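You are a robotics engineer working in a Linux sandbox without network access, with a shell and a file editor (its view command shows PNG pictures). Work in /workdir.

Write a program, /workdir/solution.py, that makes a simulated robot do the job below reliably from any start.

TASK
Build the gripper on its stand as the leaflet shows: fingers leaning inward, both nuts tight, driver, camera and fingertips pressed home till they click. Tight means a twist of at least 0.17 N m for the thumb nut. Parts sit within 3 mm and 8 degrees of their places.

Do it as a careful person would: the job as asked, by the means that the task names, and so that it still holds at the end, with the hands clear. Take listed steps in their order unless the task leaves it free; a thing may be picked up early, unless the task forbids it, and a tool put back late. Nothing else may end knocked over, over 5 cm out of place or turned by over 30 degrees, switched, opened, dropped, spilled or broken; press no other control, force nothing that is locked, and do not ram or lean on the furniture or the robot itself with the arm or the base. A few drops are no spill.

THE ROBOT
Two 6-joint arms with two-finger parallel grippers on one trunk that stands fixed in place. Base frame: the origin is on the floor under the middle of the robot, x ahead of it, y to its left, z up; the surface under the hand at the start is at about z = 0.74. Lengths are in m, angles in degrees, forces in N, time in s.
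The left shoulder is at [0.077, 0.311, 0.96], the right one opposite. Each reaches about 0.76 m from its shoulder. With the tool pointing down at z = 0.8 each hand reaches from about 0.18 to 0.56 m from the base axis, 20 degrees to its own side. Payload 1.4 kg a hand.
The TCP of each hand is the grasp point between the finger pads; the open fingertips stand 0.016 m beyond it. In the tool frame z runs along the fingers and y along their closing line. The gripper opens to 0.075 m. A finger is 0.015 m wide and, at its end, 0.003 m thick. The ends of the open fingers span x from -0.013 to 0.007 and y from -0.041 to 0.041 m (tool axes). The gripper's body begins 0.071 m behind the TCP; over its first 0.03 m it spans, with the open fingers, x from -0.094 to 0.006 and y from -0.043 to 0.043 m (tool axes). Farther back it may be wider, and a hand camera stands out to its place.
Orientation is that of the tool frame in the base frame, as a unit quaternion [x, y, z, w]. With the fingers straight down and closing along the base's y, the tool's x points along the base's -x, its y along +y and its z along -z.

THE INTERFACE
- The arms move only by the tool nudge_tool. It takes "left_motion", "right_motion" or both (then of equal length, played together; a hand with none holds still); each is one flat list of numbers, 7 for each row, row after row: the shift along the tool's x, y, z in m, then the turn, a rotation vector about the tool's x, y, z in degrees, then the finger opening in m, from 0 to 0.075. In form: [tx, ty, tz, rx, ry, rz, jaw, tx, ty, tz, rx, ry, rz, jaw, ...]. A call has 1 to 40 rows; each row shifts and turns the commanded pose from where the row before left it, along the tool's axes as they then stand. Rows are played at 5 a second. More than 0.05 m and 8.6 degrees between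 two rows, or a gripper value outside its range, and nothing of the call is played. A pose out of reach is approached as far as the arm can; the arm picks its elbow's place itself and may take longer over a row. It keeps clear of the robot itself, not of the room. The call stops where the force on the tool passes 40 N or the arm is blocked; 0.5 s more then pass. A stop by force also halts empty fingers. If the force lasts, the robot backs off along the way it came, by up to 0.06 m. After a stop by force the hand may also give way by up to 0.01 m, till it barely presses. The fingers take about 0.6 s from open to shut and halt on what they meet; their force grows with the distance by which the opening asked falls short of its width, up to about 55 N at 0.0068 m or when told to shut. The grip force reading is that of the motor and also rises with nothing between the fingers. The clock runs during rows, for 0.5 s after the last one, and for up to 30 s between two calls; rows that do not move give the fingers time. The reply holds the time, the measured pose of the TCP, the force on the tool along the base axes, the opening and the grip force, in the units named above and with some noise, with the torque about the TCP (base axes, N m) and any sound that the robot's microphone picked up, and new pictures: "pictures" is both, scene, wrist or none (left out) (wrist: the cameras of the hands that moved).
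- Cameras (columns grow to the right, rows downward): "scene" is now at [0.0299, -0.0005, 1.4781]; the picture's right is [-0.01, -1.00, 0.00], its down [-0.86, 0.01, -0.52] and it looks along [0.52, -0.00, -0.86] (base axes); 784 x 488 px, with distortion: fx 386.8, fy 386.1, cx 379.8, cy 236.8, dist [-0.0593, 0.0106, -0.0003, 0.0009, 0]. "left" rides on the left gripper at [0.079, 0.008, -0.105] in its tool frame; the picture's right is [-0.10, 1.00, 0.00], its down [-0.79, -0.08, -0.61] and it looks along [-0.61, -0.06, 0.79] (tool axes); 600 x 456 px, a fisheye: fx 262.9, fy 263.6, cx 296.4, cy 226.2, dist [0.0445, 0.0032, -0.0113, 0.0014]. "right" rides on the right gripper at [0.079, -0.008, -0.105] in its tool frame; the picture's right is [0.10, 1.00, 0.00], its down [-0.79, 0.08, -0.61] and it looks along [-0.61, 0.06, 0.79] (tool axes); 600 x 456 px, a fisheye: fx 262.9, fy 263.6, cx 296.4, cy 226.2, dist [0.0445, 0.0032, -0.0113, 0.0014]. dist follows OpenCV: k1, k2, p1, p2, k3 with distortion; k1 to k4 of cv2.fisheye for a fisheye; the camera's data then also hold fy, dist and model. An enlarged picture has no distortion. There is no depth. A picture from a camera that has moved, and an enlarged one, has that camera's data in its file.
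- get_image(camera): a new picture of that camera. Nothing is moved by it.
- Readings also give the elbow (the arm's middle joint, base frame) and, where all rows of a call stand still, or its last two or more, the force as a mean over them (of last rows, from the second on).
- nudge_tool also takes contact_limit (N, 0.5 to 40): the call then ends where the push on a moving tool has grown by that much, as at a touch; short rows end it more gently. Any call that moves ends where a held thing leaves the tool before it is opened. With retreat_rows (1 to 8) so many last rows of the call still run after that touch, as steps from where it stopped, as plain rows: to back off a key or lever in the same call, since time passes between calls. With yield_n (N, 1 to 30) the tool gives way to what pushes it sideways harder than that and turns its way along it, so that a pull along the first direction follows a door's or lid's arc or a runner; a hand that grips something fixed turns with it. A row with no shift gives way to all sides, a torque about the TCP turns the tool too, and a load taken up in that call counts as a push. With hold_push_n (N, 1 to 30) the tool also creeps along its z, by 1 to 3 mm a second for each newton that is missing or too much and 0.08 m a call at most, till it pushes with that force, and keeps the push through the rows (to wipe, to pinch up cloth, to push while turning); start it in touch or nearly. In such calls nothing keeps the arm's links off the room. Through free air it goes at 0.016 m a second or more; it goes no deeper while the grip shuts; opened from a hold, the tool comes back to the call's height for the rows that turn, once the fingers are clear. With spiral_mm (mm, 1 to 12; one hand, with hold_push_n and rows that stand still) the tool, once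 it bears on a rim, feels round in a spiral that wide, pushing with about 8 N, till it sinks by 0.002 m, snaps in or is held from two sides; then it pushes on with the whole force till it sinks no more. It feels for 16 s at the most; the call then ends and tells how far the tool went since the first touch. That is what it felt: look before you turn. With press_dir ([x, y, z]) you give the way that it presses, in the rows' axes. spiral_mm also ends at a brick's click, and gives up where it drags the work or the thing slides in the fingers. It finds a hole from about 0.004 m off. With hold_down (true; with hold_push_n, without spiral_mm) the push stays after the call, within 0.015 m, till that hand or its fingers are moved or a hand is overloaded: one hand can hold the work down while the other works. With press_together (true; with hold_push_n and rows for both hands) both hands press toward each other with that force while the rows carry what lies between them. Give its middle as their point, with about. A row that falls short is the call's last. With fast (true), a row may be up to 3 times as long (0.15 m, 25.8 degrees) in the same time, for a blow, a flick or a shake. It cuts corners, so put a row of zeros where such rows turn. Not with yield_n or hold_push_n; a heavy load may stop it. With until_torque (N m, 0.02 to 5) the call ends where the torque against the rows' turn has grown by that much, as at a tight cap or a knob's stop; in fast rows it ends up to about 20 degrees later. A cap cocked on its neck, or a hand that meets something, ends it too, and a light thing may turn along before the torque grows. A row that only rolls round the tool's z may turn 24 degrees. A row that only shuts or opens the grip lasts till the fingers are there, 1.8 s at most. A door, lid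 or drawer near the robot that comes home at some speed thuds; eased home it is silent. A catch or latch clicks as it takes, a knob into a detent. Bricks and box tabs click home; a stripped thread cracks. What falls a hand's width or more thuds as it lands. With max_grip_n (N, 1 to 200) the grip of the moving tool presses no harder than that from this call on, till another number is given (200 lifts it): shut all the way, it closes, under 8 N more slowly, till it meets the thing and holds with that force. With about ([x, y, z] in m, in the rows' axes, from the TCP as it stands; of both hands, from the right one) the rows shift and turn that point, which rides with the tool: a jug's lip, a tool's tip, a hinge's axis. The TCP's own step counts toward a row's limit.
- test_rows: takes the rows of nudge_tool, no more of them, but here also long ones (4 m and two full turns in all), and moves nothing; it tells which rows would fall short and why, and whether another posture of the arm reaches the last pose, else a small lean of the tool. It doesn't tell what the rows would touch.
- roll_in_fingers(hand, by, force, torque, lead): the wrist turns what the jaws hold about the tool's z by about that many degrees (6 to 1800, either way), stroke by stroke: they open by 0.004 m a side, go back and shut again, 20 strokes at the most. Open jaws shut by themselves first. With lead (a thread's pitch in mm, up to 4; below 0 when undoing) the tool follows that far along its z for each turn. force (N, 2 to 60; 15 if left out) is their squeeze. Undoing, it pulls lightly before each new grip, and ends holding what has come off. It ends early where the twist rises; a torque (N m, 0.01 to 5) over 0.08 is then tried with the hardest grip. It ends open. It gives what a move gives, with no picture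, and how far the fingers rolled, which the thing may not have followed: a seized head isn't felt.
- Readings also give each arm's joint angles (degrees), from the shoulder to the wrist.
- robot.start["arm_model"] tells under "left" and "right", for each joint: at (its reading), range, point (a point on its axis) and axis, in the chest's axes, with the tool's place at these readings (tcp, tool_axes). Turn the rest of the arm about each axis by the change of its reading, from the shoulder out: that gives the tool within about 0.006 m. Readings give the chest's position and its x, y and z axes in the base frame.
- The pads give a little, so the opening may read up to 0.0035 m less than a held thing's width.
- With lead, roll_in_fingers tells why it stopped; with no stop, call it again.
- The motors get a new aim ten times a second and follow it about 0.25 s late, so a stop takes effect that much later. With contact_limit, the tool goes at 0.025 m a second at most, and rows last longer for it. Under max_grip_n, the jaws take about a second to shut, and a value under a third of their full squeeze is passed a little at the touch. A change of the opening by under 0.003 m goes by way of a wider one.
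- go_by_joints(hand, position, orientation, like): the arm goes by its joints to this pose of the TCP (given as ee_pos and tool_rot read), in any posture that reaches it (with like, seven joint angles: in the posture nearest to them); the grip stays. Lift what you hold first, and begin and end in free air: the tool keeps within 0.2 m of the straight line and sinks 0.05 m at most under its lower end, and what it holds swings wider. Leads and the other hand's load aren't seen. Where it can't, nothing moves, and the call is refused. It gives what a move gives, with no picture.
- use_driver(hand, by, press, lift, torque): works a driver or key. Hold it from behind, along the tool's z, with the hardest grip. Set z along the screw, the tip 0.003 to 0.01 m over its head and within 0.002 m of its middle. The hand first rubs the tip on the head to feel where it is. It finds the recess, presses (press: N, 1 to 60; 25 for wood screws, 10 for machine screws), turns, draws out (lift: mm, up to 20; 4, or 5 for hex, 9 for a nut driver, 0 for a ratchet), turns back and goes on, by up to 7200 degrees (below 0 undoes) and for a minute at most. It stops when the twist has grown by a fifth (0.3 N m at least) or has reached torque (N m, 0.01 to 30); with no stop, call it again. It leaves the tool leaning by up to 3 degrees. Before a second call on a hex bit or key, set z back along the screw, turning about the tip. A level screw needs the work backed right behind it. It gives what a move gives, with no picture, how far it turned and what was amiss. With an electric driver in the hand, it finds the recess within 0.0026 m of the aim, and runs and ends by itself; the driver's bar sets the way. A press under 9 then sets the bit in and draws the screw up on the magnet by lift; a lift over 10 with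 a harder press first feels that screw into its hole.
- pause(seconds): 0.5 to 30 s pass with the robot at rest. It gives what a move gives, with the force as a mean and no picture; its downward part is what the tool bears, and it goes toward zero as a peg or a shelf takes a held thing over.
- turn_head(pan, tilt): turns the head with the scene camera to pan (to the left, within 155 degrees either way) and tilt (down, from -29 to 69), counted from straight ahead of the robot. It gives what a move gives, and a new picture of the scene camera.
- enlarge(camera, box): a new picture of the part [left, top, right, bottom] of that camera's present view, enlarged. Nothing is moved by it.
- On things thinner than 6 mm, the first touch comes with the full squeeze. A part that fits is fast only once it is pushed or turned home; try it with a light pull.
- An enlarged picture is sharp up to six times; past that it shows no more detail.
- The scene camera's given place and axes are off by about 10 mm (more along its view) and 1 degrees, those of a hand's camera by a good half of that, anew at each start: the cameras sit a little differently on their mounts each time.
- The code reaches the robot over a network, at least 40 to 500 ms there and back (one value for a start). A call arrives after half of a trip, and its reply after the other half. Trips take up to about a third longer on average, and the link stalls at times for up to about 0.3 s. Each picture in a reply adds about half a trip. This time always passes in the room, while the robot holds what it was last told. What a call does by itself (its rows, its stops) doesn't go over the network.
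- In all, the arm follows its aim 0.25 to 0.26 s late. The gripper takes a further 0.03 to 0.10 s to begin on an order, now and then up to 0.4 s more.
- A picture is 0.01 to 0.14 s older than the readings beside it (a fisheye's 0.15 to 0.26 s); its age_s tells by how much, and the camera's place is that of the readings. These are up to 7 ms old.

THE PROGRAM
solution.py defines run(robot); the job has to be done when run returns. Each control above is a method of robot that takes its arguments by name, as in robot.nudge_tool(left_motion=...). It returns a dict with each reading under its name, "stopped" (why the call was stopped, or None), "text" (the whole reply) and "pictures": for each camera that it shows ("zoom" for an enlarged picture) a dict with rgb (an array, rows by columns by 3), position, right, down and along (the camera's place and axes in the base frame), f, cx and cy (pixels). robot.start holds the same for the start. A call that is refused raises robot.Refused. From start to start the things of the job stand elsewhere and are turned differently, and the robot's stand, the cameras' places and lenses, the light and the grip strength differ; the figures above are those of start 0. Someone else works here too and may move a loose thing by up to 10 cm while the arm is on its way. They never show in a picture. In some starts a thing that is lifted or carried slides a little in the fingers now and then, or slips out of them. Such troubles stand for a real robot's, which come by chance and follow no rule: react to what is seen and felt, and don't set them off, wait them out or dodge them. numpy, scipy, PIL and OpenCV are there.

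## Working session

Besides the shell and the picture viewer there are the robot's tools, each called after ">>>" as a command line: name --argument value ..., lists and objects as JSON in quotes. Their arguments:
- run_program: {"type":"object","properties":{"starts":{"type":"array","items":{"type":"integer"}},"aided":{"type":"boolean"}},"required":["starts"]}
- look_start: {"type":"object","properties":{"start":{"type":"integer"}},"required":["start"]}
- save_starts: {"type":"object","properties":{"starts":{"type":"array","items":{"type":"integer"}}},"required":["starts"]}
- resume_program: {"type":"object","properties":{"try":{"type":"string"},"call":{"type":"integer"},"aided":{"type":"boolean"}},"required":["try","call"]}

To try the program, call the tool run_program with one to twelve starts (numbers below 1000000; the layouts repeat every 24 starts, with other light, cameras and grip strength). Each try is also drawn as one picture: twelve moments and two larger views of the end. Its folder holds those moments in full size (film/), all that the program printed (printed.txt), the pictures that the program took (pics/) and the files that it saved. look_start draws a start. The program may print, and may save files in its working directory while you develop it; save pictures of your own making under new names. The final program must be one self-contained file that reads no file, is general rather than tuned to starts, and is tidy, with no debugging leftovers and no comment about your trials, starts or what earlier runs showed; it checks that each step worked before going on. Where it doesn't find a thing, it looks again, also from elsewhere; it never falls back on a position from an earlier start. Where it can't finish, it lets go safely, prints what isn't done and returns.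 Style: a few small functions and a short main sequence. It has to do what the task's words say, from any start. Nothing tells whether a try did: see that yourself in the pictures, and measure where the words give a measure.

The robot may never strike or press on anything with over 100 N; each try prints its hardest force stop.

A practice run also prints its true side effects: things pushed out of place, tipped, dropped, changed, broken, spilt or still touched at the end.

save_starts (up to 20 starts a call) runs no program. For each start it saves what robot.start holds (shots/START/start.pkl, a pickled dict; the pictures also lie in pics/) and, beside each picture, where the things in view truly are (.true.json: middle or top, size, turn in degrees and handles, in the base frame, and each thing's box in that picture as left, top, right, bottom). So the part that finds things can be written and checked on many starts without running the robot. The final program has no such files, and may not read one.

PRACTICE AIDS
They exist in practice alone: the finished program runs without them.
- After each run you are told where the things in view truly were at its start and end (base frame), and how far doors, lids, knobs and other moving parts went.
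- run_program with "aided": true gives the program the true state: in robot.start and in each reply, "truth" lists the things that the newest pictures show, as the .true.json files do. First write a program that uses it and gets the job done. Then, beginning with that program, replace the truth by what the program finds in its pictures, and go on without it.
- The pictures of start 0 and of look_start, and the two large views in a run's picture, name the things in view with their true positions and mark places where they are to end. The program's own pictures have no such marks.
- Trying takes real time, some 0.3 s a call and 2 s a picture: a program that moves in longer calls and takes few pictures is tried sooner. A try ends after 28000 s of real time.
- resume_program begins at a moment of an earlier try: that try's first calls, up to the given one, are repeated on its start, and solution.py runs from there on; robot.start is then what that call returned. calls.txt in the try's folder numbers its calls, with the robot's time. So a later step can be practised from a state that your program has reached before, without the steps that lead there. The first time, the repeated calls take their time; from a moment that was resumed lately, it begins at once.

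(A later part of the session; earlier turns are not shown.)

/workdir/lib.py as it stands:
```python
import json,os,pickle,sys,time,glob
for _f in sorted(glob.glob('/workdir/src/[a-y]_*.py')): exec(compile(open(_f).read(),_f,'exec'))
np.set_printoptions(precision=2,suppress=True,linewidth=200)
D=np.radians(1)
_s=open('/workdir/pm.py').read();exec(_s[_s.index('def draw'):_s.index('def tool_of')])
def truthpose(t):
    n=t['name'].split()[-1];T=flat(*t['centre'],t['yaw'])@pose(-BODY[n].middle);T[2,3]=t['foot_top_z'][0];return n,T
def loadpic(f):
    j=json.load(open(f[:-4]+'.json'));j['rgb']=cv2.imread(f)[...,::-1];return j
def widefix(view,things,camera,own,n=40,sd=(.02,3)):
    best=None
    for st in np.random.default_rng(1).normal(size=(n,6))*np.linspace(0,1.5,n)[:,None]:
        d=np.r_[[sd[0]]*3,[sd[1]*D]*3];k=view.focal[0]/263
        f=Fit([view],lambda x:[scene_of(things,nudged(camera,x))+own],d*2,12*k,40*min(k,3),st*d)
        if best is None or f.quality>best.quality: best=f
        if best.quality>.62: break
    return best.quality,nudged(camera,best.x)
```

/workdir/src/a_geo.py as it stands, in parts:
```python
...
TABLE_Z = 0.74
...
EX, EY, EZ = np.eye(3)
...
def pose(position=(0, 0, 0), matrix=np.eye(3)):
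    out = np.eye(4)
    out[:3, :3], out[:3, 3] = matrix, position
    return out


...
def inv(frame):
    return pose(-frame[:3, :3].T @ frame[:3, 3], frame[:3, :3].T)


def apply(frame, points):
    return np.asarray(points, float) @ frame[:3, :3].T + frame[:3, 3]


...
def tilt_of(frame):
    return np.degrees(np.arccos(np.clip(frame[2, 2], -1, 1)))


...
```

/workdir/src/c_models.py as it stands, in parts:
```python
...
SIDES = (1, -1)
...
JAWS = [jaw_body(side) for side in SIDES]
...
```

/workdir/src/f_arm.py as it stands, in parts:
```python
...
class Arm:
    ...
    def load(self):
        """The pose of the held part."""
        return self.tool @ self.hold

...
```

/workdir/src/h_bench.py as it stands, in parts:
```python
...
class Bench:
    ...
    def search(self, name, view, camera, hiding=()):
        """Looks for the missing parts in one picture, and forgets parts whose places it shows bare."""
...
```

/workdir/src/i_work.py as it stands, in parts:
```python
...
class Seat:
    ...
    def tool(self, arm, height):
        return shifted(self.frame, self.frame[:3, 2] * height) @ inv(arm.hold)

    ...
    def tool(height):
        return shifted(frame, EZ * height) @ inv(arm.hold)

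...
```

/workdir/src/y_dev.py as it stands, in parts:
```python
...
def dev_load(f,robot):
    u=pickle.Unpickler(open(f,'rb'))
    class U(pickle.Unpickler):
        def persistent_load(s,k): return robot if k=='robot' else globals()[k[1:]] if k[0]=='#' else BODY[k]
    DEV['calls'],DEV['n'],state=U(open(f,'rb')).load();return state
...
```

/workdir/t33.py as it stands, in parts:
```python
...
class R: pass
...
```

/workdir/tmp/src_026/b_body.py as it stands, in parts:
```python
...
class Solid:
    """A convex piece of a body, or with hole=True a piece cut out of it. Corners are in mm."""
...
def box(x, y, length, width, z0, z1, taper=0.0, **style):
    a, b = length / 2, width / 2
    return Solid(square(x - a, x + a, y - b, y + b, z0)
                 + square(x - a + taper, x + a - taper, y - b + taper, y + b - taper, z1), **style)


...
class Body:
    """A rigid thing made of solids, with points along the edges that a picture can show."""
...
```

```bash
cd /workdir && cat > t35.py <<'EOF'
exec(open('t33.py').read().split("if __name__")[0])
def hull(side,tip,mid,zb):
    cuts=[[(f,0,z),(f,side*th,z),(b,0,z),(b,side*tn,z)] for z,f,b,th,tn in ((12.7,5.5,tip,2.8,2.8),(-14.3,6.5,mid,7,4),(zb,8.5,-94,21.3,14.8),(-67.8,9.2,-94,21,14.8))]
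    return Body([Solid(cuts[k]+cuts[k+1]) for k in range(3)],step=1.0)
def gap(J,tool,w,things):
    g=.05
    for jaw,s in zip(J,SIDES):
        f=tool@pose(EY*s*w/2);g=min(g,apply(f,jaw.corners)[:,2].min()-TABLE_Z)
        for t in things: g=jaw.gap(apply(inv(f)@t.frame,t.body.probes),t.body.gap(apply(inv(t.frame)@f,jaw.probes),g))
    return round(g*1000,1)
H=[JAWS]+[[hull(s,*p) for s in SIDES] for p in ((-10,-47,-54.7),(-6,-41,-54.7),(-13,-46,-55))]
def case(run,call,skip):
    F=pickle.load(open(f'runs/{run}/fix.pkl','rb'));L=[l for l in open(f'runs/{run}/out.txt') if '] fix ' in l]
    i=[k for k,l in enumerate(L) if int(l.split()[0][1:])==call][0];f=F[i];tool=f['cam']@inv(f['mount'])
    cks=sorted((int(c.split('_')[-1][:-4]),c) for c in glob.glob(f'runs/{run}/ck_*'));b,built=dev_load([c for n,c in cks if n<=call][-1],R())
    raw=[l for l in open(f'runs/{run}/raw.txt') if 'nudge' in l[:16] and int(l.split()[0])<=call][-1];g=lambda k:eval(re.search(f['hand']+'_'+k+r': ([^|]*) \|',raw)[1])
    th=[t for t in b.things if not(t.kind==skip and t.loose)]
    Fv,Tv=(tool[:3,:3].T@np.array(g(k)) for k in('ft_force','wrist_torque'))
    print(run,call,round(tilt_of(-tool)),[gap(J,tool,g('width'),th) for J in H],'F',Fv.round(),'r',(np.cross(Fv,Tv)/(Fv@Fv)*1000).round())
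for c in (('029_start14',704,'fingertip'),('029_start14',602,'finger'),('029_start14',601,'finger'),('029_start16',635,'camera'),('029_start16',633,'camera'),('029_start29',517,'fingertip')): case(*c)
for d in sorted(glob.glob('runs/02[78]*')):
    L=open(d+'/out.txt').read().split('===== camera')
    if len(L)>1:
        P=re.findall(r'\[(\d+) \d+s\] put [23]',L[-1]);print(L[-1][:32],end=' ');case(d[5:],int(P[-1]),'camera')
EOF
python t35.py 2>&1 | sed 's/np.float64(\([^)]*\))/\1/g' | tr -s ' '
```

```text
029_start14 704 27 [7.0, -6.1, -5.9, -6.0] F [ 2. -3. -35.] r [-60. 34. -6.]
029_start14 602 41 [6.7, -0.5, -0.5, -0.2] F [ 19. 10. -27.] r [-88. -13. -65.]
029_start14 601 44 [12.3, -0.6, -0.6, -0.3] F [ 14. 5. -20.] r [-93. -15. -68.]
029_start16 635 43 [10.9, -0.6, -0.6, -0.4] F [ 16. -7. -25.] r [-89. 33. -68.]
029_start16 633 43 [11.4, -0.6, -0.6, -0.4] F [ 11. -7. -11.] r [-62. 29. -75.]
029_start29 517 19 [9.8, -5.2, -4.1, -4.9] F [ -2. -2. -25.] r [-67. -32. 9.]
 True left 38 [ 0. 0. 20.] 44.00 027_start12 648 41 [8.1, 2.1, 4.5, 1.5] F [-0. -1. -3.] r [ 8. 36. -14.]
 True left 38 [ 0. 0. 20.] 44.00 027_start13 558 38 [7.4, -1.4, -1.2, -1.4] F [-1. 3. -3.] r [-2. 10. 12.]
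 True left 34 [ 0. 0. 24.] 44.00 027_start53 569 36 [7.2, -2.7, -2.4, -2.4] F [ 2. 6. -2.] r [-39. 20. 15.]
 True left 34 [ 0. 0. 24.] 44.00 027_start57 615 36 [8.9, -1.2, -0.9, -1.0] F [-2. -1. -1.] r [ 21. -7. -31.]
 True left 38 [ 0. 0. 20.] 44.00 028_start15 658 38 [7.3, 1.2, 1.4, 0.8] F [-1. 0. -3.] r [15. 16. -5.]
 True left 38 [ 0. 0. 20.] 44.00 028_start16 606 39 [4.1, 0.4, 1.9, 0.1] F [-2. -2. 2.] r [-17. 6. -13.]
 True left 38 [ 0. 0. 20.] 44.00 028_start19 675 38 [6.9, -2.5, -2.2, -2.3] F [-1. -0. -3.] r [-1. 14. -1.]
 True left 38 [ 0. 0. 20.] 44.00 028_start21 564 38 [7.8, 1.4, 2.3, 0.8] F [-2. 0. -3.] r [ 16. 8. -11.]
 True left 38 [ 0. 0. 20.] 44.00 028_start22 653 39 [5.4, -0.3, 1.4, -0.5] F [-1. 0. -3.] r [27. 21. -7.]
 True right 34 [ 0. 0. 24.] 44.0 028_start23 560 33 [6.4, -5.5, -5.5, -5.5] F [ 4. -6. -3.] r [-14. -4. -11.]
```

```bash
cd /workdir && python - <<'EOF'
s=open('t35.py').read()
a=s.index('H=[JAWS]');b=s.index('def case')
s=s[:a]+'''H=[[Body(j.filled+[box(-47,s*(y0+y1)/2,94,y1-y0,-68,-55.5)],step=1.) for j,s in zip(JAWS,SIDES)] for y0,y1 in ((0,15),(0,10),(-5,5))]
'''+s[b:]
open('t35.py','w').write(s)
EOF
python t35.py 2>&1 | sed 's/np.float64(\([^)]*\))/\1/g; s/ F \[.*//' | tr -s ' '
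```

```text
029_start14 704 27 [4.1, 4.1, 4.1]
029_start14 602 41 [0.1, 0.2, 0.2]
029_start14 601 44 [0.0, 0.1, 0.2]
029_start16 635 43 [-0.0, -0.0, 0.0]
029_start16 633 43 [0.0, 0.1, 0.1]
029_start29 517 19 [0.1, 0.1, -1.1]
 True left 38 [ 0. 0. 20.] 44.00 027_start12 648 41 [6.0, 6.0, 6.0]
 True left 38 [ 0. 0. 20.] 44.00 027_start13 558 38 [1.2, 1.2, 1.2]
 True left 34 [ 0. 0. 24.] 44.00 027_start53 569 36 [-1.2, -1.2, -1.2]
 True left 34 [ 0. 0. 24.] 44.00 027_start57 615 36 [1.1, 1.1, 1.1]
 True left 38 [ 0. 0. 20.] 44.00 028_start15 658 38 [2.8, 2.7, 2.6]
 True left 38 [ 0. 0. 20.] 44.00 028_start16 606 39 [2.3, 2.3, 2.2]
 True left 38 [ 0. 0. 20.] 44.00 028_start19 675 38 [-1.2, -1.2, -1.2]
 True left 38 [ 0. 0. 20.] 44.00 028_start21 564 38 [3.8, 3.8, 3.7]
 True left 38 [ 0. 0. 20.] 44.00 028_start22 653 39 [2.1, 2.1, 2.0]
 True right 34 [ 0. 0. 24.] 44.0 028_start23 560 33 [-3.5, -3.5, -3.4]
```

```bash
cd /workdir && wc -l src/*.py && cat mk.sh && cat src/b_body.py
```

```text
   128 src/a_geo.py
   127 src/b_body.py
    93 src/c_models.py
   236 src/d_view.py
   152 src/e_find.py
   207 src/f_arm.py
   195 src/g_plan.py
   359 src/h_bench.py
   439 src/i_work.py
    84 src/y_dev.py
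   166 src/z_main.py
  2186 total
#!/bin/bash
cd /workdir
if [ "$1" = final ]; then cat $(ls src/[a-z]_*.py | grep -v y_dev) | grep -v '#DEV$' > solution.py; else cat src/[a-z]_*.py > solution.py; fi
python -c "import ast;ast.parse(open('solution.py').read())"; wc -l solution.py


# ---------------------------------------------------------------- solid shapes

MM = 0.001
SKIN = 0.15 * MM


class Solid:
    """A convex piece of a body, or with hole=True a piece cut out of it. Corners are in mm."""

    def __init__(self, corners, bevel=0.0, hole=False, drawn=True):
        self.corners = np.asarray(corners, float) * MM
        self.bevel, self.hole, self.drawn = bevel * MM, hole, drawn
        hull = ConvexHull(self.corners)
        self.planes = np.unique(hull.equations.round(7), axis=0)
        edges = {}
        for face, (triangle, neighbours) in enumerate(zip(hull.simplices, hull.neighbors)):
            for corner, other in zip(triangle, neighbours):
                normals = hull.equations[[face, other], :3]
                if normals[0] @ normals[1] < 0.9995:
                    edges[tuple(sorted(set(triangle) - {corner}))] = normals
        self.edges = [(*self.corners[list(ends)], *edges[ends]) for ends in sorted(edges)]
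        self.middle = (self.corners.min(0) + self.corners.max(0)) / 2
        self.radius = np.linalg.norm(self.corners - self.middle, axis=1).max() + SKIN

    def depth(self, points):
        """How far the points lie outside (positive) or inside (negative)."""
        return (points @ self.planes[:, :3].T + self.planes[:, 3]).max(-1)

    def crossing(self, points, rays):
        """The distances at which rays from the points enter and leave."""
        height = points @ self.planes[:, :3].T + self.planes[:, 3] + (-SKIN if self.hole else SKIN)
        slope = rays @ self.planes[:, :3].T + 1e-12
        at = -height / slope
        return np.where(slope < 0, at, -np.inf).max(1), np.where(slope > 0, at, np.inf).min(1)


def square(x0, x1, y0, y1, z):
    return [(x, y, z) for x in (x0, x1) for y in (y0, y1)]


def box(x, y, length, width, z0, z1, taper=0.0, **style):
    a, b = length / 2, width / 2
    return Solid(square(x - a, x + a, y - b, y + b, z0)
                 + square(x - a + taper, x + a - taper, y - b + taper, y + b - taper, z1), **style)


def rod(x, y, radius, z0, z1, taper=0.0, **style):
    angles = np.linspace(0, 2 * np.pi, 32 if radius > 9.3 else 16, endpoint=False)
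    return Solid([(x + r * np.cos(a), y + r * np.sin(a), z)
                  for r, z in ((radius, z0), (radius - taper, z1)) for a in angles], **style)


class Body:
    """A rigid thing made of solids, with points along the edges that a picture can show."""

    def __init__(self, solids, step=1.3):
        self.filled = [s for s in solids if not s.hole]
        self.holes = [s for s in solids if s.hole]
        self.corners = np.vstack([s.corners for s in self.filled])
        self.middle = (self.corners.min(0) + self.corners.max(0)) / 2
        self.radius = np.linalg.norm(self.corners - self.middle, axis=1).max()
        rows = []
        for solid in (s for s in solids if s.drawn):
            for a, b, first, second in solid.edges:
                count = max(1, int(norm(b - a) / (step * MM) + 0.437))
                for share in (np.arange(count) + 0.5) / count:
                    rows.append([*(a + share * (b - a)), *unit(b - a), *first, *second, solid.bevel, solid.hole])
        rows = np.array(rows).reshape(-1, 14)
        smooth = (rows[:, 6:9] * rows[:, 9:12]).sum(1) > 0.9
        keep = self.true_edges(rows[:, :3], rows[:, 3:6], rows[:, 6:9], smooth) & ~(smooth & (rows[:, 13] > 0))
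        self.points, self.along, self.first, self.second = np.split(rows[keep, :12], 4, axis=1)
        self.bevel, self.smooth = rows[keep, 12:13], smooth[keep]
        probes = np.vstack([np.linspace(a, b, 2 + int(norm(b - a) / (0.08 * self.radius)))
                            for solid in self.filled for a, b, _, _ in solid.edges])
        self.probes = probes[np.unique(probes // (2.5 * MM), axis=0, return_index=True)[1]]

    def depth(self, points):
        depth = np.min([s.depth(points) for s in self.filled], axis=0)
        for hole in self.holes:
            depth = np.maximum(depth, -hole.depth(points))
        return depth

    def gap(self, points, enough):
        """The least distance of the points from this body, or enough if it is more."""
        for solid in self.filled:
            near = points[((points - solid.middle) ** 2).sum(1) < (solid.radius + max(enough, 0)) ** 2]
            if len(near):
                enough = min(enough, solid.depth(near).min())
        return enough

    def true_edges(self, points, along, normal, smooth):
        """Leaves out the seams between solids, where the surface runs on flat."""
        angles = (np.arange(24)[:, None, None] + 0.5) * np.pi / 12
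        ring = points + 0.05 * MM * (np.cos(angles) * normal + np.sin(angles) * np.cross(along, normal))
        inside = (self.depth(ring) < 0).sum(0)
        return (inside > 0) & (inside < 23) & (smooth | (inside != 12))

    def hides(self, points, eye):
        """Which of the points this body hides from the eye, all in its own frame."""
        rays = unit(eye - points)
        length = np.linalg.norm(eye - points, axis=1)
        hidden = np.zeros(len(points), bool)
        near = np.flatnonzero(np.linalg.norm(np.cross(self.middle - points, rays), axis=1) < self.radius)
        for solid in self.filled if len(near) else ():
            to_middle = solid.middle - points[near]
            miss = (to_middle ** 2).sum(1) - (to_middle * rays[near]).sum(1) ** 2
            some = near[(miss < solid.radius ** 2) & ~hidden[near]]
            enter, leave = solid.crossing(points[some], rays[some])
            enter, leave = np.maximum(enter, 0), np.minimum(leave, length[some])
            some, enter, leave = some[enter < leave], enter[enter < leave], leave[enter < leave]
            for opens, shuts in 2 * [hole.crossing(points[some], rays[some]) for hole in self.holes]:
                enter = np.where((opens <= enter) & (enter < shuts), shuts, enter)
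            hidden[some[enter < leave]] = True
        return hidden

    def edges_from(self, eye):
        """The edge points that face the eye: their numbers, and their places on the rounded edges."""
        sight = unit(eye - self.points)
        a, b = (self.first * sight).sum(1, keepdims=True), (self.second * sight).sum(1, keepdims=True)
        outline = a * b < 0
        numbers = np.flatnonzero(outline[:, 0] | ~self.smooth)
        both = self.first + self.second
        outward = unit(np.where(outline, abs(b) * self.first + abs(a) * self.second, both))
        inward = both / np.maximum(1 + (self.first * self.second).sum(1, keepdims=True), 0.3)
        return numbers, (self.points + self.bevel * (outward - inward))[numbers]
```

```bash
cd /workdir && cat src/g_plan.py
```

```text
# ---------------------------------------------------------------- choosing grasps and ways

PAD = np.array([0, 0, 8 * MM])
ROOMY = 0.03
ROUND = range(0, 360, 15)
ACROSS_X, ACROSS_Y = (90, 270), (0, 180)

# Where the pads may take each part: point (mm), ways to face, width (mm), and a cost for the poorer ones.
GRIPS = {
    "driver": [((0, y, z), ACROSS_X, 16, (y / 9) ** 2 + (z - 12) / 5) for y in (0, 10, -10, 17, -17) for z in (20, 26)]
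              + [((x, 0, z), ACROSS_Y, 40, abs(x) + (z - 20) / 5) for x in (0, 5, -5) for z in (20, 26)],
    "motor": [((0, 0, z), ROUND, 32, (z - 28) / 8) for z in (28, 36)],
    "channel": [((x, 0, 10), ACROSS_Y, 55.7, (x / 20) ** 2) for x in (0, 18, -18, 36, -36, 60, -60)],
    "pinion": [((0, 0, 18.5), range(0, 360, 12), 13.1, 0)],
    "slider": [((0, 0, 23), ACROSS_X, 12, 0), ((0, 0, 23), ACROSS_Y, 16, 0.5)],
    "cover": [((x, 0, 8), ACROSS_Y, 56, (x / 20) ** 2) for x in (0, 18, -18, 36, -36, 60, -60)],
    "nut": [((0, 0, 10.5), ROUND, 23.7, 0)],
    "finger": [((-2, 0, 32), ACROSS_Y, 21.2, 0), ((-6, 0, 42), ACROSS_Y, 20.6, 0.5), ((-12, 0, 63.5), ACROSS_X, 8, 1.5)],
    "fingertip": [((0, y, z), ACROSS_X, 15, (abs(y) + z - 14) / 2) for y in (0, 6, -6) for z in (14, 20)]
                 + [((0, 0, z), ACROSS_Y, 21, (z - 14) / 2) for z in (14, 20)],
    "camera": [((0, y, z), ACROSS_X, 44, abs(y) / 2 + (z - 20) / 2) for y in (0, 7, -7) for z in (20, 24)]
              + [((x, 0, z), ACROSS_Y, 22, (x / 9) ** 2 + (z - 20) / 2) for x in (0, 10, -10, 18, -18) for z in (20, 24)],
}


class Grasp:
    """A pose of the tool in a part's frame."""

    def __init__(self, tool, width, cost=0.0):
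        self.tool, self.width, self.cost, self.point = tool, width, cost, apply(tool, PAD)


def grasp_at(point, yaw, pitch, width, cost):
    tool = flat(*np.multiply(point, MM), yaw) @ pose(matrix=rot(EY * (180 - pitch) * DEG)) @ pose(-PAD)
    return Grasp(tool, width * MM, cost)


def grasps_of(kind, pitches):
    return [grasp_at(point, yaw, pitch, width, cost)
            for point, yaws, width, cost in GRIPS[kind] for yaw in yaws for pitch in pitches]


GRASPS = {kind: grasps_of(kind, (-20, -10, 0, 10, *range(18, 63, 4))) for kind in GRIPS}


def clearance(arm, tool, opening, things, joints=None, load=None):
    """The least gap between the arm and the things, the robot's own platform and, but for the fingers, the table.

    The platform counts both where it is and where the robot, going by its readings, takes it to be."""
    movers = [(body, frame, 0.0 if body in JAWS else 0.004) for body, frame, _ in hand_scene(tool, opening)]
    movers += [(LENS, tool, 0.002)] + ([(load[0], tool @ load[1], 0.0)] if load else [])
    frames = links(arm.hand, arm.solve(tool)[0] if joints is None else joints)
    bones = np.vstack([np.linspace(frames[2][:3, 3], frames[3][:3, 3], 7), frames[4][:3, 3]])
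    platforms = [(PLATFORM, pose(arm.base), 0.012), (PLATFORM, tool @ inv(frames[-1]), 0.009)]
    gap = min([ROOMY] + [apply(frame, body.corners)[:, 2].min() - TABLE_Z for body, frame, spare in movers if spare])
    for other, there, shy in [(t.body, t.frame, 0.0) for t in things] + platforms:
        back, middle = inv(there), apply(there, other.middle)
        gap = other.gap(apply(back, bones), gap + 0.05) - 0.05
        for body, frame, spare in movers:
            if norm(apply(frame, body.middle) - middle) < body.radius + other.radius + gap:
                gap = other.gap(apply(back @ frame, body.probes), gap + spare + shy)
                gap = body.gap(apply(inv(frame) @ there, other.probes), gap) - spare - shy
    return gap


def strain(arm, tools, rise):
    """A cost for working at these poses and that far above them: more near a mishap, infinite out of reach."""
    above = tools.copy()
    above[..., 2, 3] += rise
    room = np.minimum(arm.solve(tools)[1], arm.solve(above)[1] + 1)
    lean = np.degrees(np.arccos(np.clip(-0.985 * tools[..., 2, 2] - 0.174 * tools[..., 2, 0], -1, 1)))
    low = (tools[..., 2, :3] @ OUTERMOST.T).min(-1) + tools[..., 2, 3] - TABLE_Z
    cost = (lean / 25) ** 2 + (np.maximum(12 - room, 0) / 4) ** 2
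    for mishap in arm.mishaps:
        cost = cost + 4 * np.exp(-(((tools - mishap) / (0.5, 0.5, 0.5, 0.1)) ** 2).sum((-1, -2)))
    return np.where((room > 3) & (low > 5 * MM), cost, np.inf)


class Site:
    """The poses in which a part may lie at one end of a move, with the cost of each arm and grasp there."""

    def __init__(self, arms, grasps, frames, things, spare, rise, weight=1.0):
        self.arms, self.grasps, self.frames, self.things = arms, grasps, np.array(frames), things
        self.spare, self.rise, self.checked = np.broadcast_to(spare, len(frames)), rise, set()
        self.tools = self.frames[None] @ np.array([grasp.tool for grasp in grasps])[:, None]
        self.cost = weight * (np.array([strain(arm, self.tools, rise) for arm in arms])
                              + np.array([grasp.cost for grasp in grasps])[:, None] / 2)

    def check(self, arm, grasp, frame):
        """Adds the cost of a tight spot to one choice; false if that had not been done yet."""
        if (arm, grasp, frame) in self.checked:
            return True
        self.checked.add((arm, grasp, frame))
        gap, opening = ROOMY, min(self.grasps[grasp].width + self.spare[frame], OPEN)
        for rise in (0, self.rise / 2, self.rise):
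            if gap > MM:
                tool = shifted(self.tools[grasp, frame], EZ * rise)
                gap = min(gap, clearance(self.arms[arm], tool, opening, self.things))
        self.cost[arm, grasp, frame] += (max(6 * MM - gap, 0) / (2.5 * MM)) ** 2 if gap > MM else np.inf
        return False


def cheapest(costs):
    return tuple(map(int, np.unravel_index(costs.argmin(), costs.shape)))


class Move:
    """The arm and grasp that best suit all the sites, and the pose at the first. With none, the cost is infinite."""

    def __init__(self, *sites):
        while True:
            total = sum(site.cost.min(2) for site in sites)
            arm, grasp = cheapest(total)
            frames = [int(site.cost[arm, grasp].argmin()) for site in sites]
            if np.isinf(total.min()) or all(site.check(arm, grasp, frame) for site, frame in zip(sites, frames)):
                break
        first, self.cost = sites[0], total.min()
        self.arm, self.grasp, self.frame = first.arms[arm], first.grasps[grasp], first.frames[frames[0]]
        self.opening = min(self.grasp.width + first.spare[frames[0]], OPEN)


def best_stop(held, anew, target):
    """The pose on the mat in which to leave a held part so that a new grasp can bring it to the target."""
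    far = np.linalg.norm(held.frames[:, :3, 3] - held.arms[0].tool[:3, 3], axis=1)
    while True:
        onward = anew.cost + target.cost.min(2, keepdims=True)
        total = held.cost[0, 0] + np.minimum(onward.min((0, 1)), 50) + 3 * far
        stop = int(total.argmin())
        choice = cheapest(onward[..., stop])
        if np.isinf(total[stop]):
            raise Trouble("there is no room on the mat")
        if all([held.check(0, 0, stop), anew.check(*choice, stop), target.check(*choice, *cheapest(target.cost[choice]))]):
            return held.frames[stop]


def raised(arm, joints, height, outward=0.0):
    """Joint readings with the tool at least that high, drawn in as far as that takes."""
    tool = arm.truly(joints)
    away = unit((tool[:3, 3] - ARM_BASE[arm.hand]) * (1, 1, 0))
    tools = np.array([shifted(tool, EZ * max(height - tool[2, 3], 0) + away * (outward - back))
                      for back in np.arange(0, 0.25, 0.005)])
    found, room = arm.solve(tools)
    return within_limits(found[np.minimum(room, min(5, arm.solve(tool)[1] - 0.5)).argmax()])


def spaced(arm, corners):
    """Joint readings along straight legs between the corners, one row apart: slower at the corners and far out."""
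    way, shares = [corners[0]], np.linspace(0, 1, 13)
    for a, b in zip(corners, corners[1:]):
        tools = [links(arm.hand, a + share * (b - a))[-1] for share in shares]
        stretch = np.diff([6 / np.sin(arm.bend(a + share * (b - a)) / 2) for share in shares])
        steps = np.maximum([max(d / 0.036, angle / 7) for d, angle in map(apart, tools, tools[1:])], abs(stretch))
        length = np.r_[0, np.cumsum(steps)]
        if length[-1] > 0.02:
            marks = np.cumsum([0.4] + [1] * int(length[-1] + 0.3) + [0.4])
            way += [a + share * (b - a) for share in np.interp(marks * length[-1] / marks[-1], length, shares)]
    return way


def gap_at(arm, joints, things):
    """The least gap that the arm and its load leave at these joint readings."""
    tool, load = arm.truly(joints), arm.held and (arm.held.body, arm.hold)
    lowest = apply(tool @ load[1], load[0].corners)[:, 2].min() if load else apply(tool, 2 * PAD)[2]
    return min(clearance(arm, tool, max(arm.width, arm.jaw), things, joints, load), lowest - TABLE_Z)


def find_way(arm, end, things):
    """Joint readings that lead from the present command to those of end, clear of everything."""
    start = solve_joints(arm.hand, arm.command)[0]
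    ends = [(arm.truly(joints), gap_at(arm, joints, things)) for joints in (start, end)]

    def spare(joints):
        """By how much the gap exceeds what is wanted; near the ends less is wanted."""
        tool = arm.truly(joints)
        wanted = [gap - 0.4 * abs(gap) - 2 * MM + 0.4 * norm((tool - there)[:2, 3]) + 0.7 * MM * apart(tool, there)[1]
                  for there, gap in ends]
        return gap_at(arm, joints, things) - min(ROOMY - MM, *wanted)

    best = (-np.inf, None)
    for outward in (0, 0.07, -0.08):
        for height in TABLE_Z + np.array([0, 0.1, 0.13, 0.16, 0.19, 0.22, 0.26, 0.3]):
            way = spaced(arm, [start, raised(arm, start, height, outward), raised(arm, end, height, outward), end])
            least = 0.0
            for joints in way[1:]:
                if least > best[0]:
                    least = min(least, spare(joints))
            if least >= 0:
                return way
            best = max(best, (least, way), key=lambda item: item[0])
    note("tight way", best[0] * 1000)  #DEV
    if best[0] < -0.02:
        raise Trouble("there is no clear way for the arm")
    return best[1]
```

```bash
cd /workdir && cat src/c_models.py src/f_arm.py
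```

```text
# ---------------------------------------------------------------- the kit (mm, from the middle of each underside)

SIDES = (1, -1)


def socket(x, y, length, width, z0, z1):
    return [box(x, y, length + 5.9, width + 5.9, z0, z1), box(x, y, length, width, z0, z1 - 1, hole=True),
            box(x, y, length, width, z1 - 1, z1, -0.95, hole=True)]


def pin(x, radius, z0, z1):
    return [rod(x, 0, radius, z0, z1 - 1), rod(x, 0, radius, z1 - 1, z1, 0.9)]


def stand_solids():
    solids = [box(0, -10, 190, 120, 0, 9.7, bevel=1.7), rod(0, 0, 40, 9.7, 18),
              box(0, 0, 150.3, 56.4, 18, 25.6, bevel=1.4), rod(0, 0, 20, 25.6, 38),
              rod(0, 0, 16.5, 25.6, 36.4, hole=True), rod(0, 0, 16.5, 36.4, 38, -1.45, hole=True),
              box(0, -46, 52, 29.6, 9.7, 44, bevel=1.4),
              *socket(-37, 0, 16.85, 40.7, 25.6, 34.9), *socket(0, -46, 44.8, 22.8, 44, 52.9)]
    for s in SIDES:
        solids += [box(s * 66.5, 0, 17.1, 30.2, 25.6, 70.1, bevel=1.4), *pin(s * 66, 2.9, 70.1, 105.9)]
        solids += [rod(s * 84, y, 3.9, 9.7, 11.1) for y in (-59, 39)]
    return solids


def pinion_solids():
    tooth = [(r, s * w, z) for r, w in ((7, 1.34), (9.92, 1.34), (11.8, 0.52)) for s in SIDES for z in (0, 7.4)]
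    tooth += [(7, 0, 9.65), (10.6, 0, 9.65)]
    return [rod(0, 0, 7.7, 0, 9.6), *pin(0, 6.55, 9.6, 22), rod(0, 0, 3.24, 0, 22, hole=True),
            *(Solid(apply(flat(0, 0, 0, 18 + 36 * k), tooth)) for k in range(10))]


def slider_solids():
    tooth = np.array([(s * w, y, z) for y, w in ((12.42, 2.22), (8.15, 0.68)) for s in SIDES for z in (2, 9.87)])
    return [box(0, 0, 18, 40.7, 0, 9.87, bevel=0.7), box(0, 0, 12, 16, 9.87, 33.5), box(0, 0, 12, 16, 33.5, 35, 1.5),
            box(-28, 16.385, 38, 7.93, 0, 9.87, bevel=0.7),
            *(Solid(tooth - EX * (13.06 + 2 * np.pi * k)) for k in range(6))]


def finger_solids():
    return [box(0, 0, 22, 26, 0, 20), Solid(square(-9, 9, -11, 11, 20) + square(-19, -5, -10, 10, 54)),
            box(-12, 0, 8, 14, 54, 66), box(-12, 0, 8, 14, 66, 67.5, 1)]


BODY = {kind: Body(solids) for kind, solids in {
    "stand": stand_solids(),
    "leaflet": [Solid(square(-212.5, 212.5, 0, 1, 1) + square(-212.5, 212.5, 147, 148, 266)),
                Solid(square(-205, 205, 3, 187, 0) + square(-205, 205, 146, 147, 260), drawn=False)],
    "driver": [box(0, 0, 16.1, 40, 0, 28, bevel=1.3), *(box(0, y, 13.8, 1.9, 28, 32.8) for y in range(-15, 16, 6))],
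    "motor": [rod(0, 0, 16, 0, 25.9), rod(0, 0, 15.93, 25.9, 43.7), *pin(0, 5.95, 43.7, 48), *pin(0, 3, 48, 64)],
    "channel": [box(0, 0, 150, 55.7, 0, 15.6, bevel=0.66), box(0, 0, 112.3, 42.2, 5.1, 15.6, hole=True),
                *(rod(x, 0, r, 0, 15.6, hole=True) for x, r in ((-66, 3.55), (0, 6.6), (66, 3.55)))],
    "pinion": pinion_solids(),
    "slider": slider_solids(),
    "cover": [box(0, 0, 150, 56, 0, 7.9), *(box(s * 36.5, 0, 30.9, 17.4, 0, 7.9, hole=True) for s in SIDES),
              *(rod(x, 0, r, 0, 7.9, hole=True) for x, r in ((-66, 3.4), (0, 7.2), (66, 3.4)))],
    "nut": [rod(0, 0, 7.1, 0, 4.3), rod(0, 0, 11.85, 4.3, 14, bevel=0.6), rod(0, 0, 3.2, 0, 14, hole=True)],
    "finger": finger_solids(),
    "fingertip": [box(0, 0, 15, 21, 0, 21.9), box(0, 0, 15, 21, 21.9, 25.9, 2.5)],
    "camera": [box(0, 0, 44, 22, 0, 25.9, bevel=1.65), *(rod(s * 12, 0, 6.5, 25.9, 28.7) for s in SIDES)],
}.items()}

# The turn in degrees after which a part looks the same; 0 for a round part.
PERIOD = {"stand": 360, "leaflet": 360, "driver": 180, "motor": 0, "channel": 180, "pinion": 36, "slider": 360,
          "cover": 180, "nut": 0, "finger": 360, "fingertip": 180, "camera": 180}


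def symmetries(kind):
    return [flat(0, 0, 0, yaw) for yaw in range(0, 360, PERIOD[kind] or 15)]


def jaw_body(side):
    """One finger of the robot, in the tool frame with the grip shut."""
    cuts = [[(front, side * inner, z), (front, side * thick, z), (back, side * inner, z), (back, side * thin, z)]
            for z, front, back, inner, thick, thin in
            ((12.7, 5.5, -4.9, -0.1, 2.8, 2.8), (-14.3, 6.5, -27.6, 0.4, 7.0, 4.0),
             (-54.7, 8.5, -58.5, 1.8, 21.3, 14.8), (-67.8, 9.2, -75.0, 2.4, 21.0, 14.8))]
    return Body([Solid(cuts[k] + cuts[k + 1], drawn=k < 2) for k in range(3)], step=1.0)


JAWS = [jaw_body(side) for side in SIDES]
PALM = Body([box(-44, 0, 100, 96, -102, -70), rod(-44, 0, 34, -200, -102)], step=50)
LENS = Body([box(82, 0, 28, 42, -124, -94), box(40, 0, 90, 30, -128, -108)], step=50)
OUTERMOST = MM * np.array([(x, s * y, z) for x, y, z in ((96, 21, -94), (6, 48, -70), (-94, 48, -70)) for s in SIDES])
PLATFORM = Body([box(41, 0, 234, 820, 700, 895), rod(-40, 0, 30, 895, 1450)], step=500)


def hand_scene(tool, opening, traced=False):
    jaws = [(jaw, tool @ pose(EY * side * opening / 2), traced) for jaw, side in zip(JAWS, SIDES)]
    return jaws + [(PALM, tool, False)]




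# ---------------------------------------------------------------- one arm, and how far its readings are off

OPEN = 0.075
RUN_IN = 0.015
MOUNT = {"left": pose((0.079, 0.008, -0.105), rot(np.radians((-28.43, -31.39, 91.75)))),
         "right": pose((0.079, -0.008, -0.105), rot(np.radians((-30.58, -27.70, 81.06))))}

# How far off things may be: each joint, the bench's place and turn, and the tool's place and turn in one posture.
ARM_DOUBT = np.r_[[2.2 * DEG] * 6, 0.015, 0.015, 0.008, np.radians((0.4, 0.4, 0.8)), [1.3 * MM] * 3, [0.22 * DEG] * 3]
LOCAL = np.arange(18) >= 12
# Turns that take up the play of the joints that gravity leaves slack, and the joints' stiffness in N m per radian.
PLAY = np.radians((0.7, 0, 0, 0, -1.8, 1.6))
STIFFNESS = np.array([400, 400, 400, 26, 26, 26])
MOST_LAG = np.radians((2, 4, 8, 6, 4, 4))


class Trouble(Exception):
    """A step did not work."""


def twist(frame):
    return np.r_[frame[:3, 3], rotvec(frame)]


class Arm:
    """Moves one arm. Poses named reading or command are the motors'; all others are true ones."""

    def __init__(self, robot, hand, sounds):
        self.robot, self.hand, self.sounds = robot, hand, sounds
        self.error, self.doubt = np.zeros(len(ARM_DOUBT)), np.diag(ARM_DOUBT ** 2)
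        self.mount, self.mount_quality = MOUNT[hand], 0.3
        self.held, self.hold, self.hold_quality = None, None, 1.0
        self.base, self.lag, self.target, self.mishaps = np.zeros(3), np.zeros(6), None, []
        self.joints = joints_of(robot.start, hand)
        self.take(robot.start)
        self.command, self.jaw, self.anchored = self.reading, min(self.width, OPEN), False

    def take(self, reply):
        joints = joints_of(reply, self.hand)
        kept = np.exp(-norm(joints - self.joints) * LOCAL)
        self.error = self.error * kept
        self.doubt = self.doubt * np.outer(kept, kept) + np.diag((1 - kept ** 2) * ARM_DOUBT ** 2)
        self.sounds += re.findall(r"\b(snap|pop)\b", reply["text"])
        self.reply, self.joints, self.width = reply, joints, reply[self.hand + "_width"]
        self.reading = pose(reply[self.hand + "_ee_pos"], Rotation.from_quat(reply[self.hand + "_tool_rot"]).as_matrix())
        return reply

    def truly(self, joints, error=None):
        """Where the tool is at these joint readings."""
        error = self.error if error is None else error
        tool = pose(error[6:9], rot(error[9:12])) @ links(self.hand, joints + error[:6])[-1]
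        return pose(tool[:3, 3] + error[12:15], rot(error[15:]) @ tool[:3, :3])

    def solve(self, tools):
        """The joint readings that bring the tool to these poses, and the room that the joints have left."""
        plain = pose(matrix=rot(-self.error[15:])) @ tools
        plain[..., :3, 3] = tools[..., :3, 3] - self.error[12:15]
        joints, room = solve_joints(self.hand, inv(pose(self.error[6:9], rot(self.error[9:12]))) @ plain, self.error[:6])
        return joints, np.minimum(room, solve_joints(self.hand, pose(-self.base) @ tools)[1])

    def bend(self, joints):
        """How far the elbow is from straight, as it is read or as it truly is."""
        true = solve_joints(self.hand, pose(-self.base) @ self.truly(joints))[0]
        return max(min(joints[2], true[2]) - JOINT_LOW[2], 10 * DEG)

    def blur(self, joints):
        """How far off the tool may be at these joint readings."""
        here = self.truly(joints)[:3, 3]
        slopes = np.array([self.truly(joints, self.error + step)[:3, 3] - here for step in np.eye(18) * 1e-5]) * 1e5
        return np.sqrt(np.trace(slopes.T @ self.doubt @ slopes))

    def tool_with(self, error):
        return self.truly(self.joints, error) @ inv(links(self.hand, self.joints)[-1]) @ self.reading

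    @property
    def tool(self):
        return self.tool_with(self.error)

    @property
    def camera(self):
        return self.tool @ self.mount

    @property
    def load(self):
        """The pose of the held part."""
        return self.tool @ self.hold

    @property
    def goal(self):
        """The true pose that the present command stands for."""
        return self.truly(solve_joints(self.hand, self.command)[0])

    def camera_slopes(self):
        back = inv(self.camera)
        return np.column_stack([twist(back @ self.tool_with(self.error + step) @ self.mount) * 1e5
                                for step in np.eye(len(self.error)) * 1e-5])

    def camera_doubt(self):
        """A root of the doubt in the camera's pose for a new picture."""
        self.doubt = self.doubt + np.diag(0.3 * LOCAL * ARM_DOUBT ** 2)
        slopes = self.camera_slopes()
        return np.linalg.cholesky(slopes @ self.doubt @ slopes.T)

    def learn(self, camera, spread):
        """Takes in where a picture showed the camera to be."""
        slopes = self.camera_slopes()
        before = slopes @ self.doubt @ slopes.T
        gain = self.doubt @ slopes.T @ np.linalg.inv(before)
        for _ in range(3):
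            self.error = self.error + gain @ twist(inv(self.camera) @ camera)
        self.doubt = self.doubt - gain @ (before - spread) @ gain.T

    def own_scene(self):
        """The hand and what it holds, as they stand in the way of its camera."""
        tool = inv(self.mount)
        return hand_scene(tool, self.width) + ([(self.held.body, tool @ self.hold, False)] if self.held else [])

    def rows(self, commands):
        """Rows to these commands, rounded as the robot rounds them."""
        rows = []
        for target in commands:
            start, (distance, angle) = self.command, apart(self.command, target)
            count = 1 + int(max(distance / 0.048, angle / 8.4))
            for share in np.arange(1, count + 1) / count:
                step = inv(self.command) @ between(start, target, share)
                shift, turn = step[:3, 3].round(4), np.degrees(rotvec(step)).round(2)
                self.command = self.command @ pose(shift, rot(np.radians(turn)))
                rows.append([*shift, *turn, self.jaw])
        return rows

    def through(self, way):
        return self.rows([links(self.hand, within_limits(joints))[-1] for joints in way])

    def shift(self, by, stride):
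        """Rows that move the tool straight by a vector, none longer than stride."""
        start, count = self.goal, 1 + int(norm(by) / stride)
        return self.through(self.solve(np.array([shifted(start, by * k / count) for k in range(1, count + 1)]))[0])

    def lower(self, tool, rise=RUN_IN):
        """Rows that rise and come down to a pose, always from one side, so that the joints trail alike each time."""
        heights = np.r_[rise, rise, np.linspace(rise, 0, 1 + round(rise / (3 * MM)))]
        aside = np.r_[0, np.minimum(heights[1:] / RUN_IN, 1)]
        joints = self.solve(np.array([shifted(tool, EZ * height) for height in heights]))[0]
        return self.through(joints + self.lag - np.outer(aside, PLAY))

    def glide(self, tool, force=0.0):
        """Rows that go slowly on to a pose and press down there with a force."""
        start, end = solve_joints(self.hand, self.command)[0], self.solve(tool)[0]
        levers = [apply(self.truly(end - step) - self.truly(end), PAD)[2] * 1e4 for step in np.eye(6) * 1e-4]
        end = end + self.lag + force * np.divide(levers, STIFFNESS)
        distance, angle = apart(self.truly(start), self.truly(end))
        return self.through(np.linspace(start, end, 2 + int(max(distance / (2.5 * MM), angle / 1.5)))[1:])

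    def wiggle(self, size):
        """Rows that shake the tool to and fro in four directions, turning it a little."""
        middle, bearing = self.command, self.joints[0]
        ends = [(side * rot(EZ * bearing) @ (x, 1.5 * y, 0), side * turn)
                for x, y, turn in ((0, 1, 0), (1, 0, 0), (0.7, 0.7, 1), (0.7, -0.7, 1)) for side in (1, 0, -1, 0)]
        return self.rows([slid(middle, (*(size * by), turn * DEG)) for by, turn in ends])

    def correct(self, tool, gain=1.0):
        """Takes in how far the joints stopped short of a pose."""
        self.lag = np.clip(self.lag + gain * (self.solve(tool)[0] - self.solve(self.tool)[0]), -MOST_LAG, MOST_LAG)

    def centre(self, tool, gain):
        """Takes in how far the hand stopped aside of a pose, with a gain for each of x, y and z."""
        self.correct(shifted(self.tool, np.multiply(gain, apply(tool, PAD) - apply(self.tool, PAD))))

    def wait(self, count, jaw=None):
        self.jaw = self.jaw if jaw is None else round(float(np.clip(jaw, 0, OPEN)), 4)
        return [[0, 0, 0, 0, 0, 0, self.jaw]] * count

    def play(self, rows, pictures=None, **options):
        """Plays the rows; true if the torque that was asked for ended them. Any other stop is a trouble."""
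        for first in range(0, len(rows), 40):
            last = first + 40 >= len(rows)
            if pictures and last:
                options["pictures"] = pictures
            motion = [float(value) for row in rows[first:first + 40] for value in row]
            reply = self.take(self.robot.nudge_tool(**{self.hand + "_motion": motion}, **options))
            strayed = "out of reach" in reply["text"] or last and apart(self.reading, self.command)[0] > 0.06
            stopped = reply["stopped"] or strayed and "the arm fell short of its way"
            if stopped:
                self.command, self.anchored, self.lag = self.reading, False, np.zeros(6)
            if self.held and self.width < 3 * MM:
                kind, self.held = self.held.kind, None
                raise Trouble(f"the {kind} slipped out of the fingers")
            if stopped and "torque grew" not in stopped:
                raise Trouble(stopped)
            if stopped:
                return True
        return False

    def anchor(self):
        """Makes the robot's command the same as ours again. The hand has to be in free air."""
        if not self.anchored:
            try:
                self.take(self.robot.go_by_joints(
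                    hand=self.hand, position=self.command[:3, 3].tolist(),
                    orientation=Rotation.from_matrix(self.command[:3, :3]).as_quat().tolist(),
                    like=list(self.reply[self.hand + "_joint angles"])))
                self.anchored = not self.reply["stopped"]
            except self.robot.Refused as refusal:
                note("anchor refused", refusal)  #DEV
                pass
```

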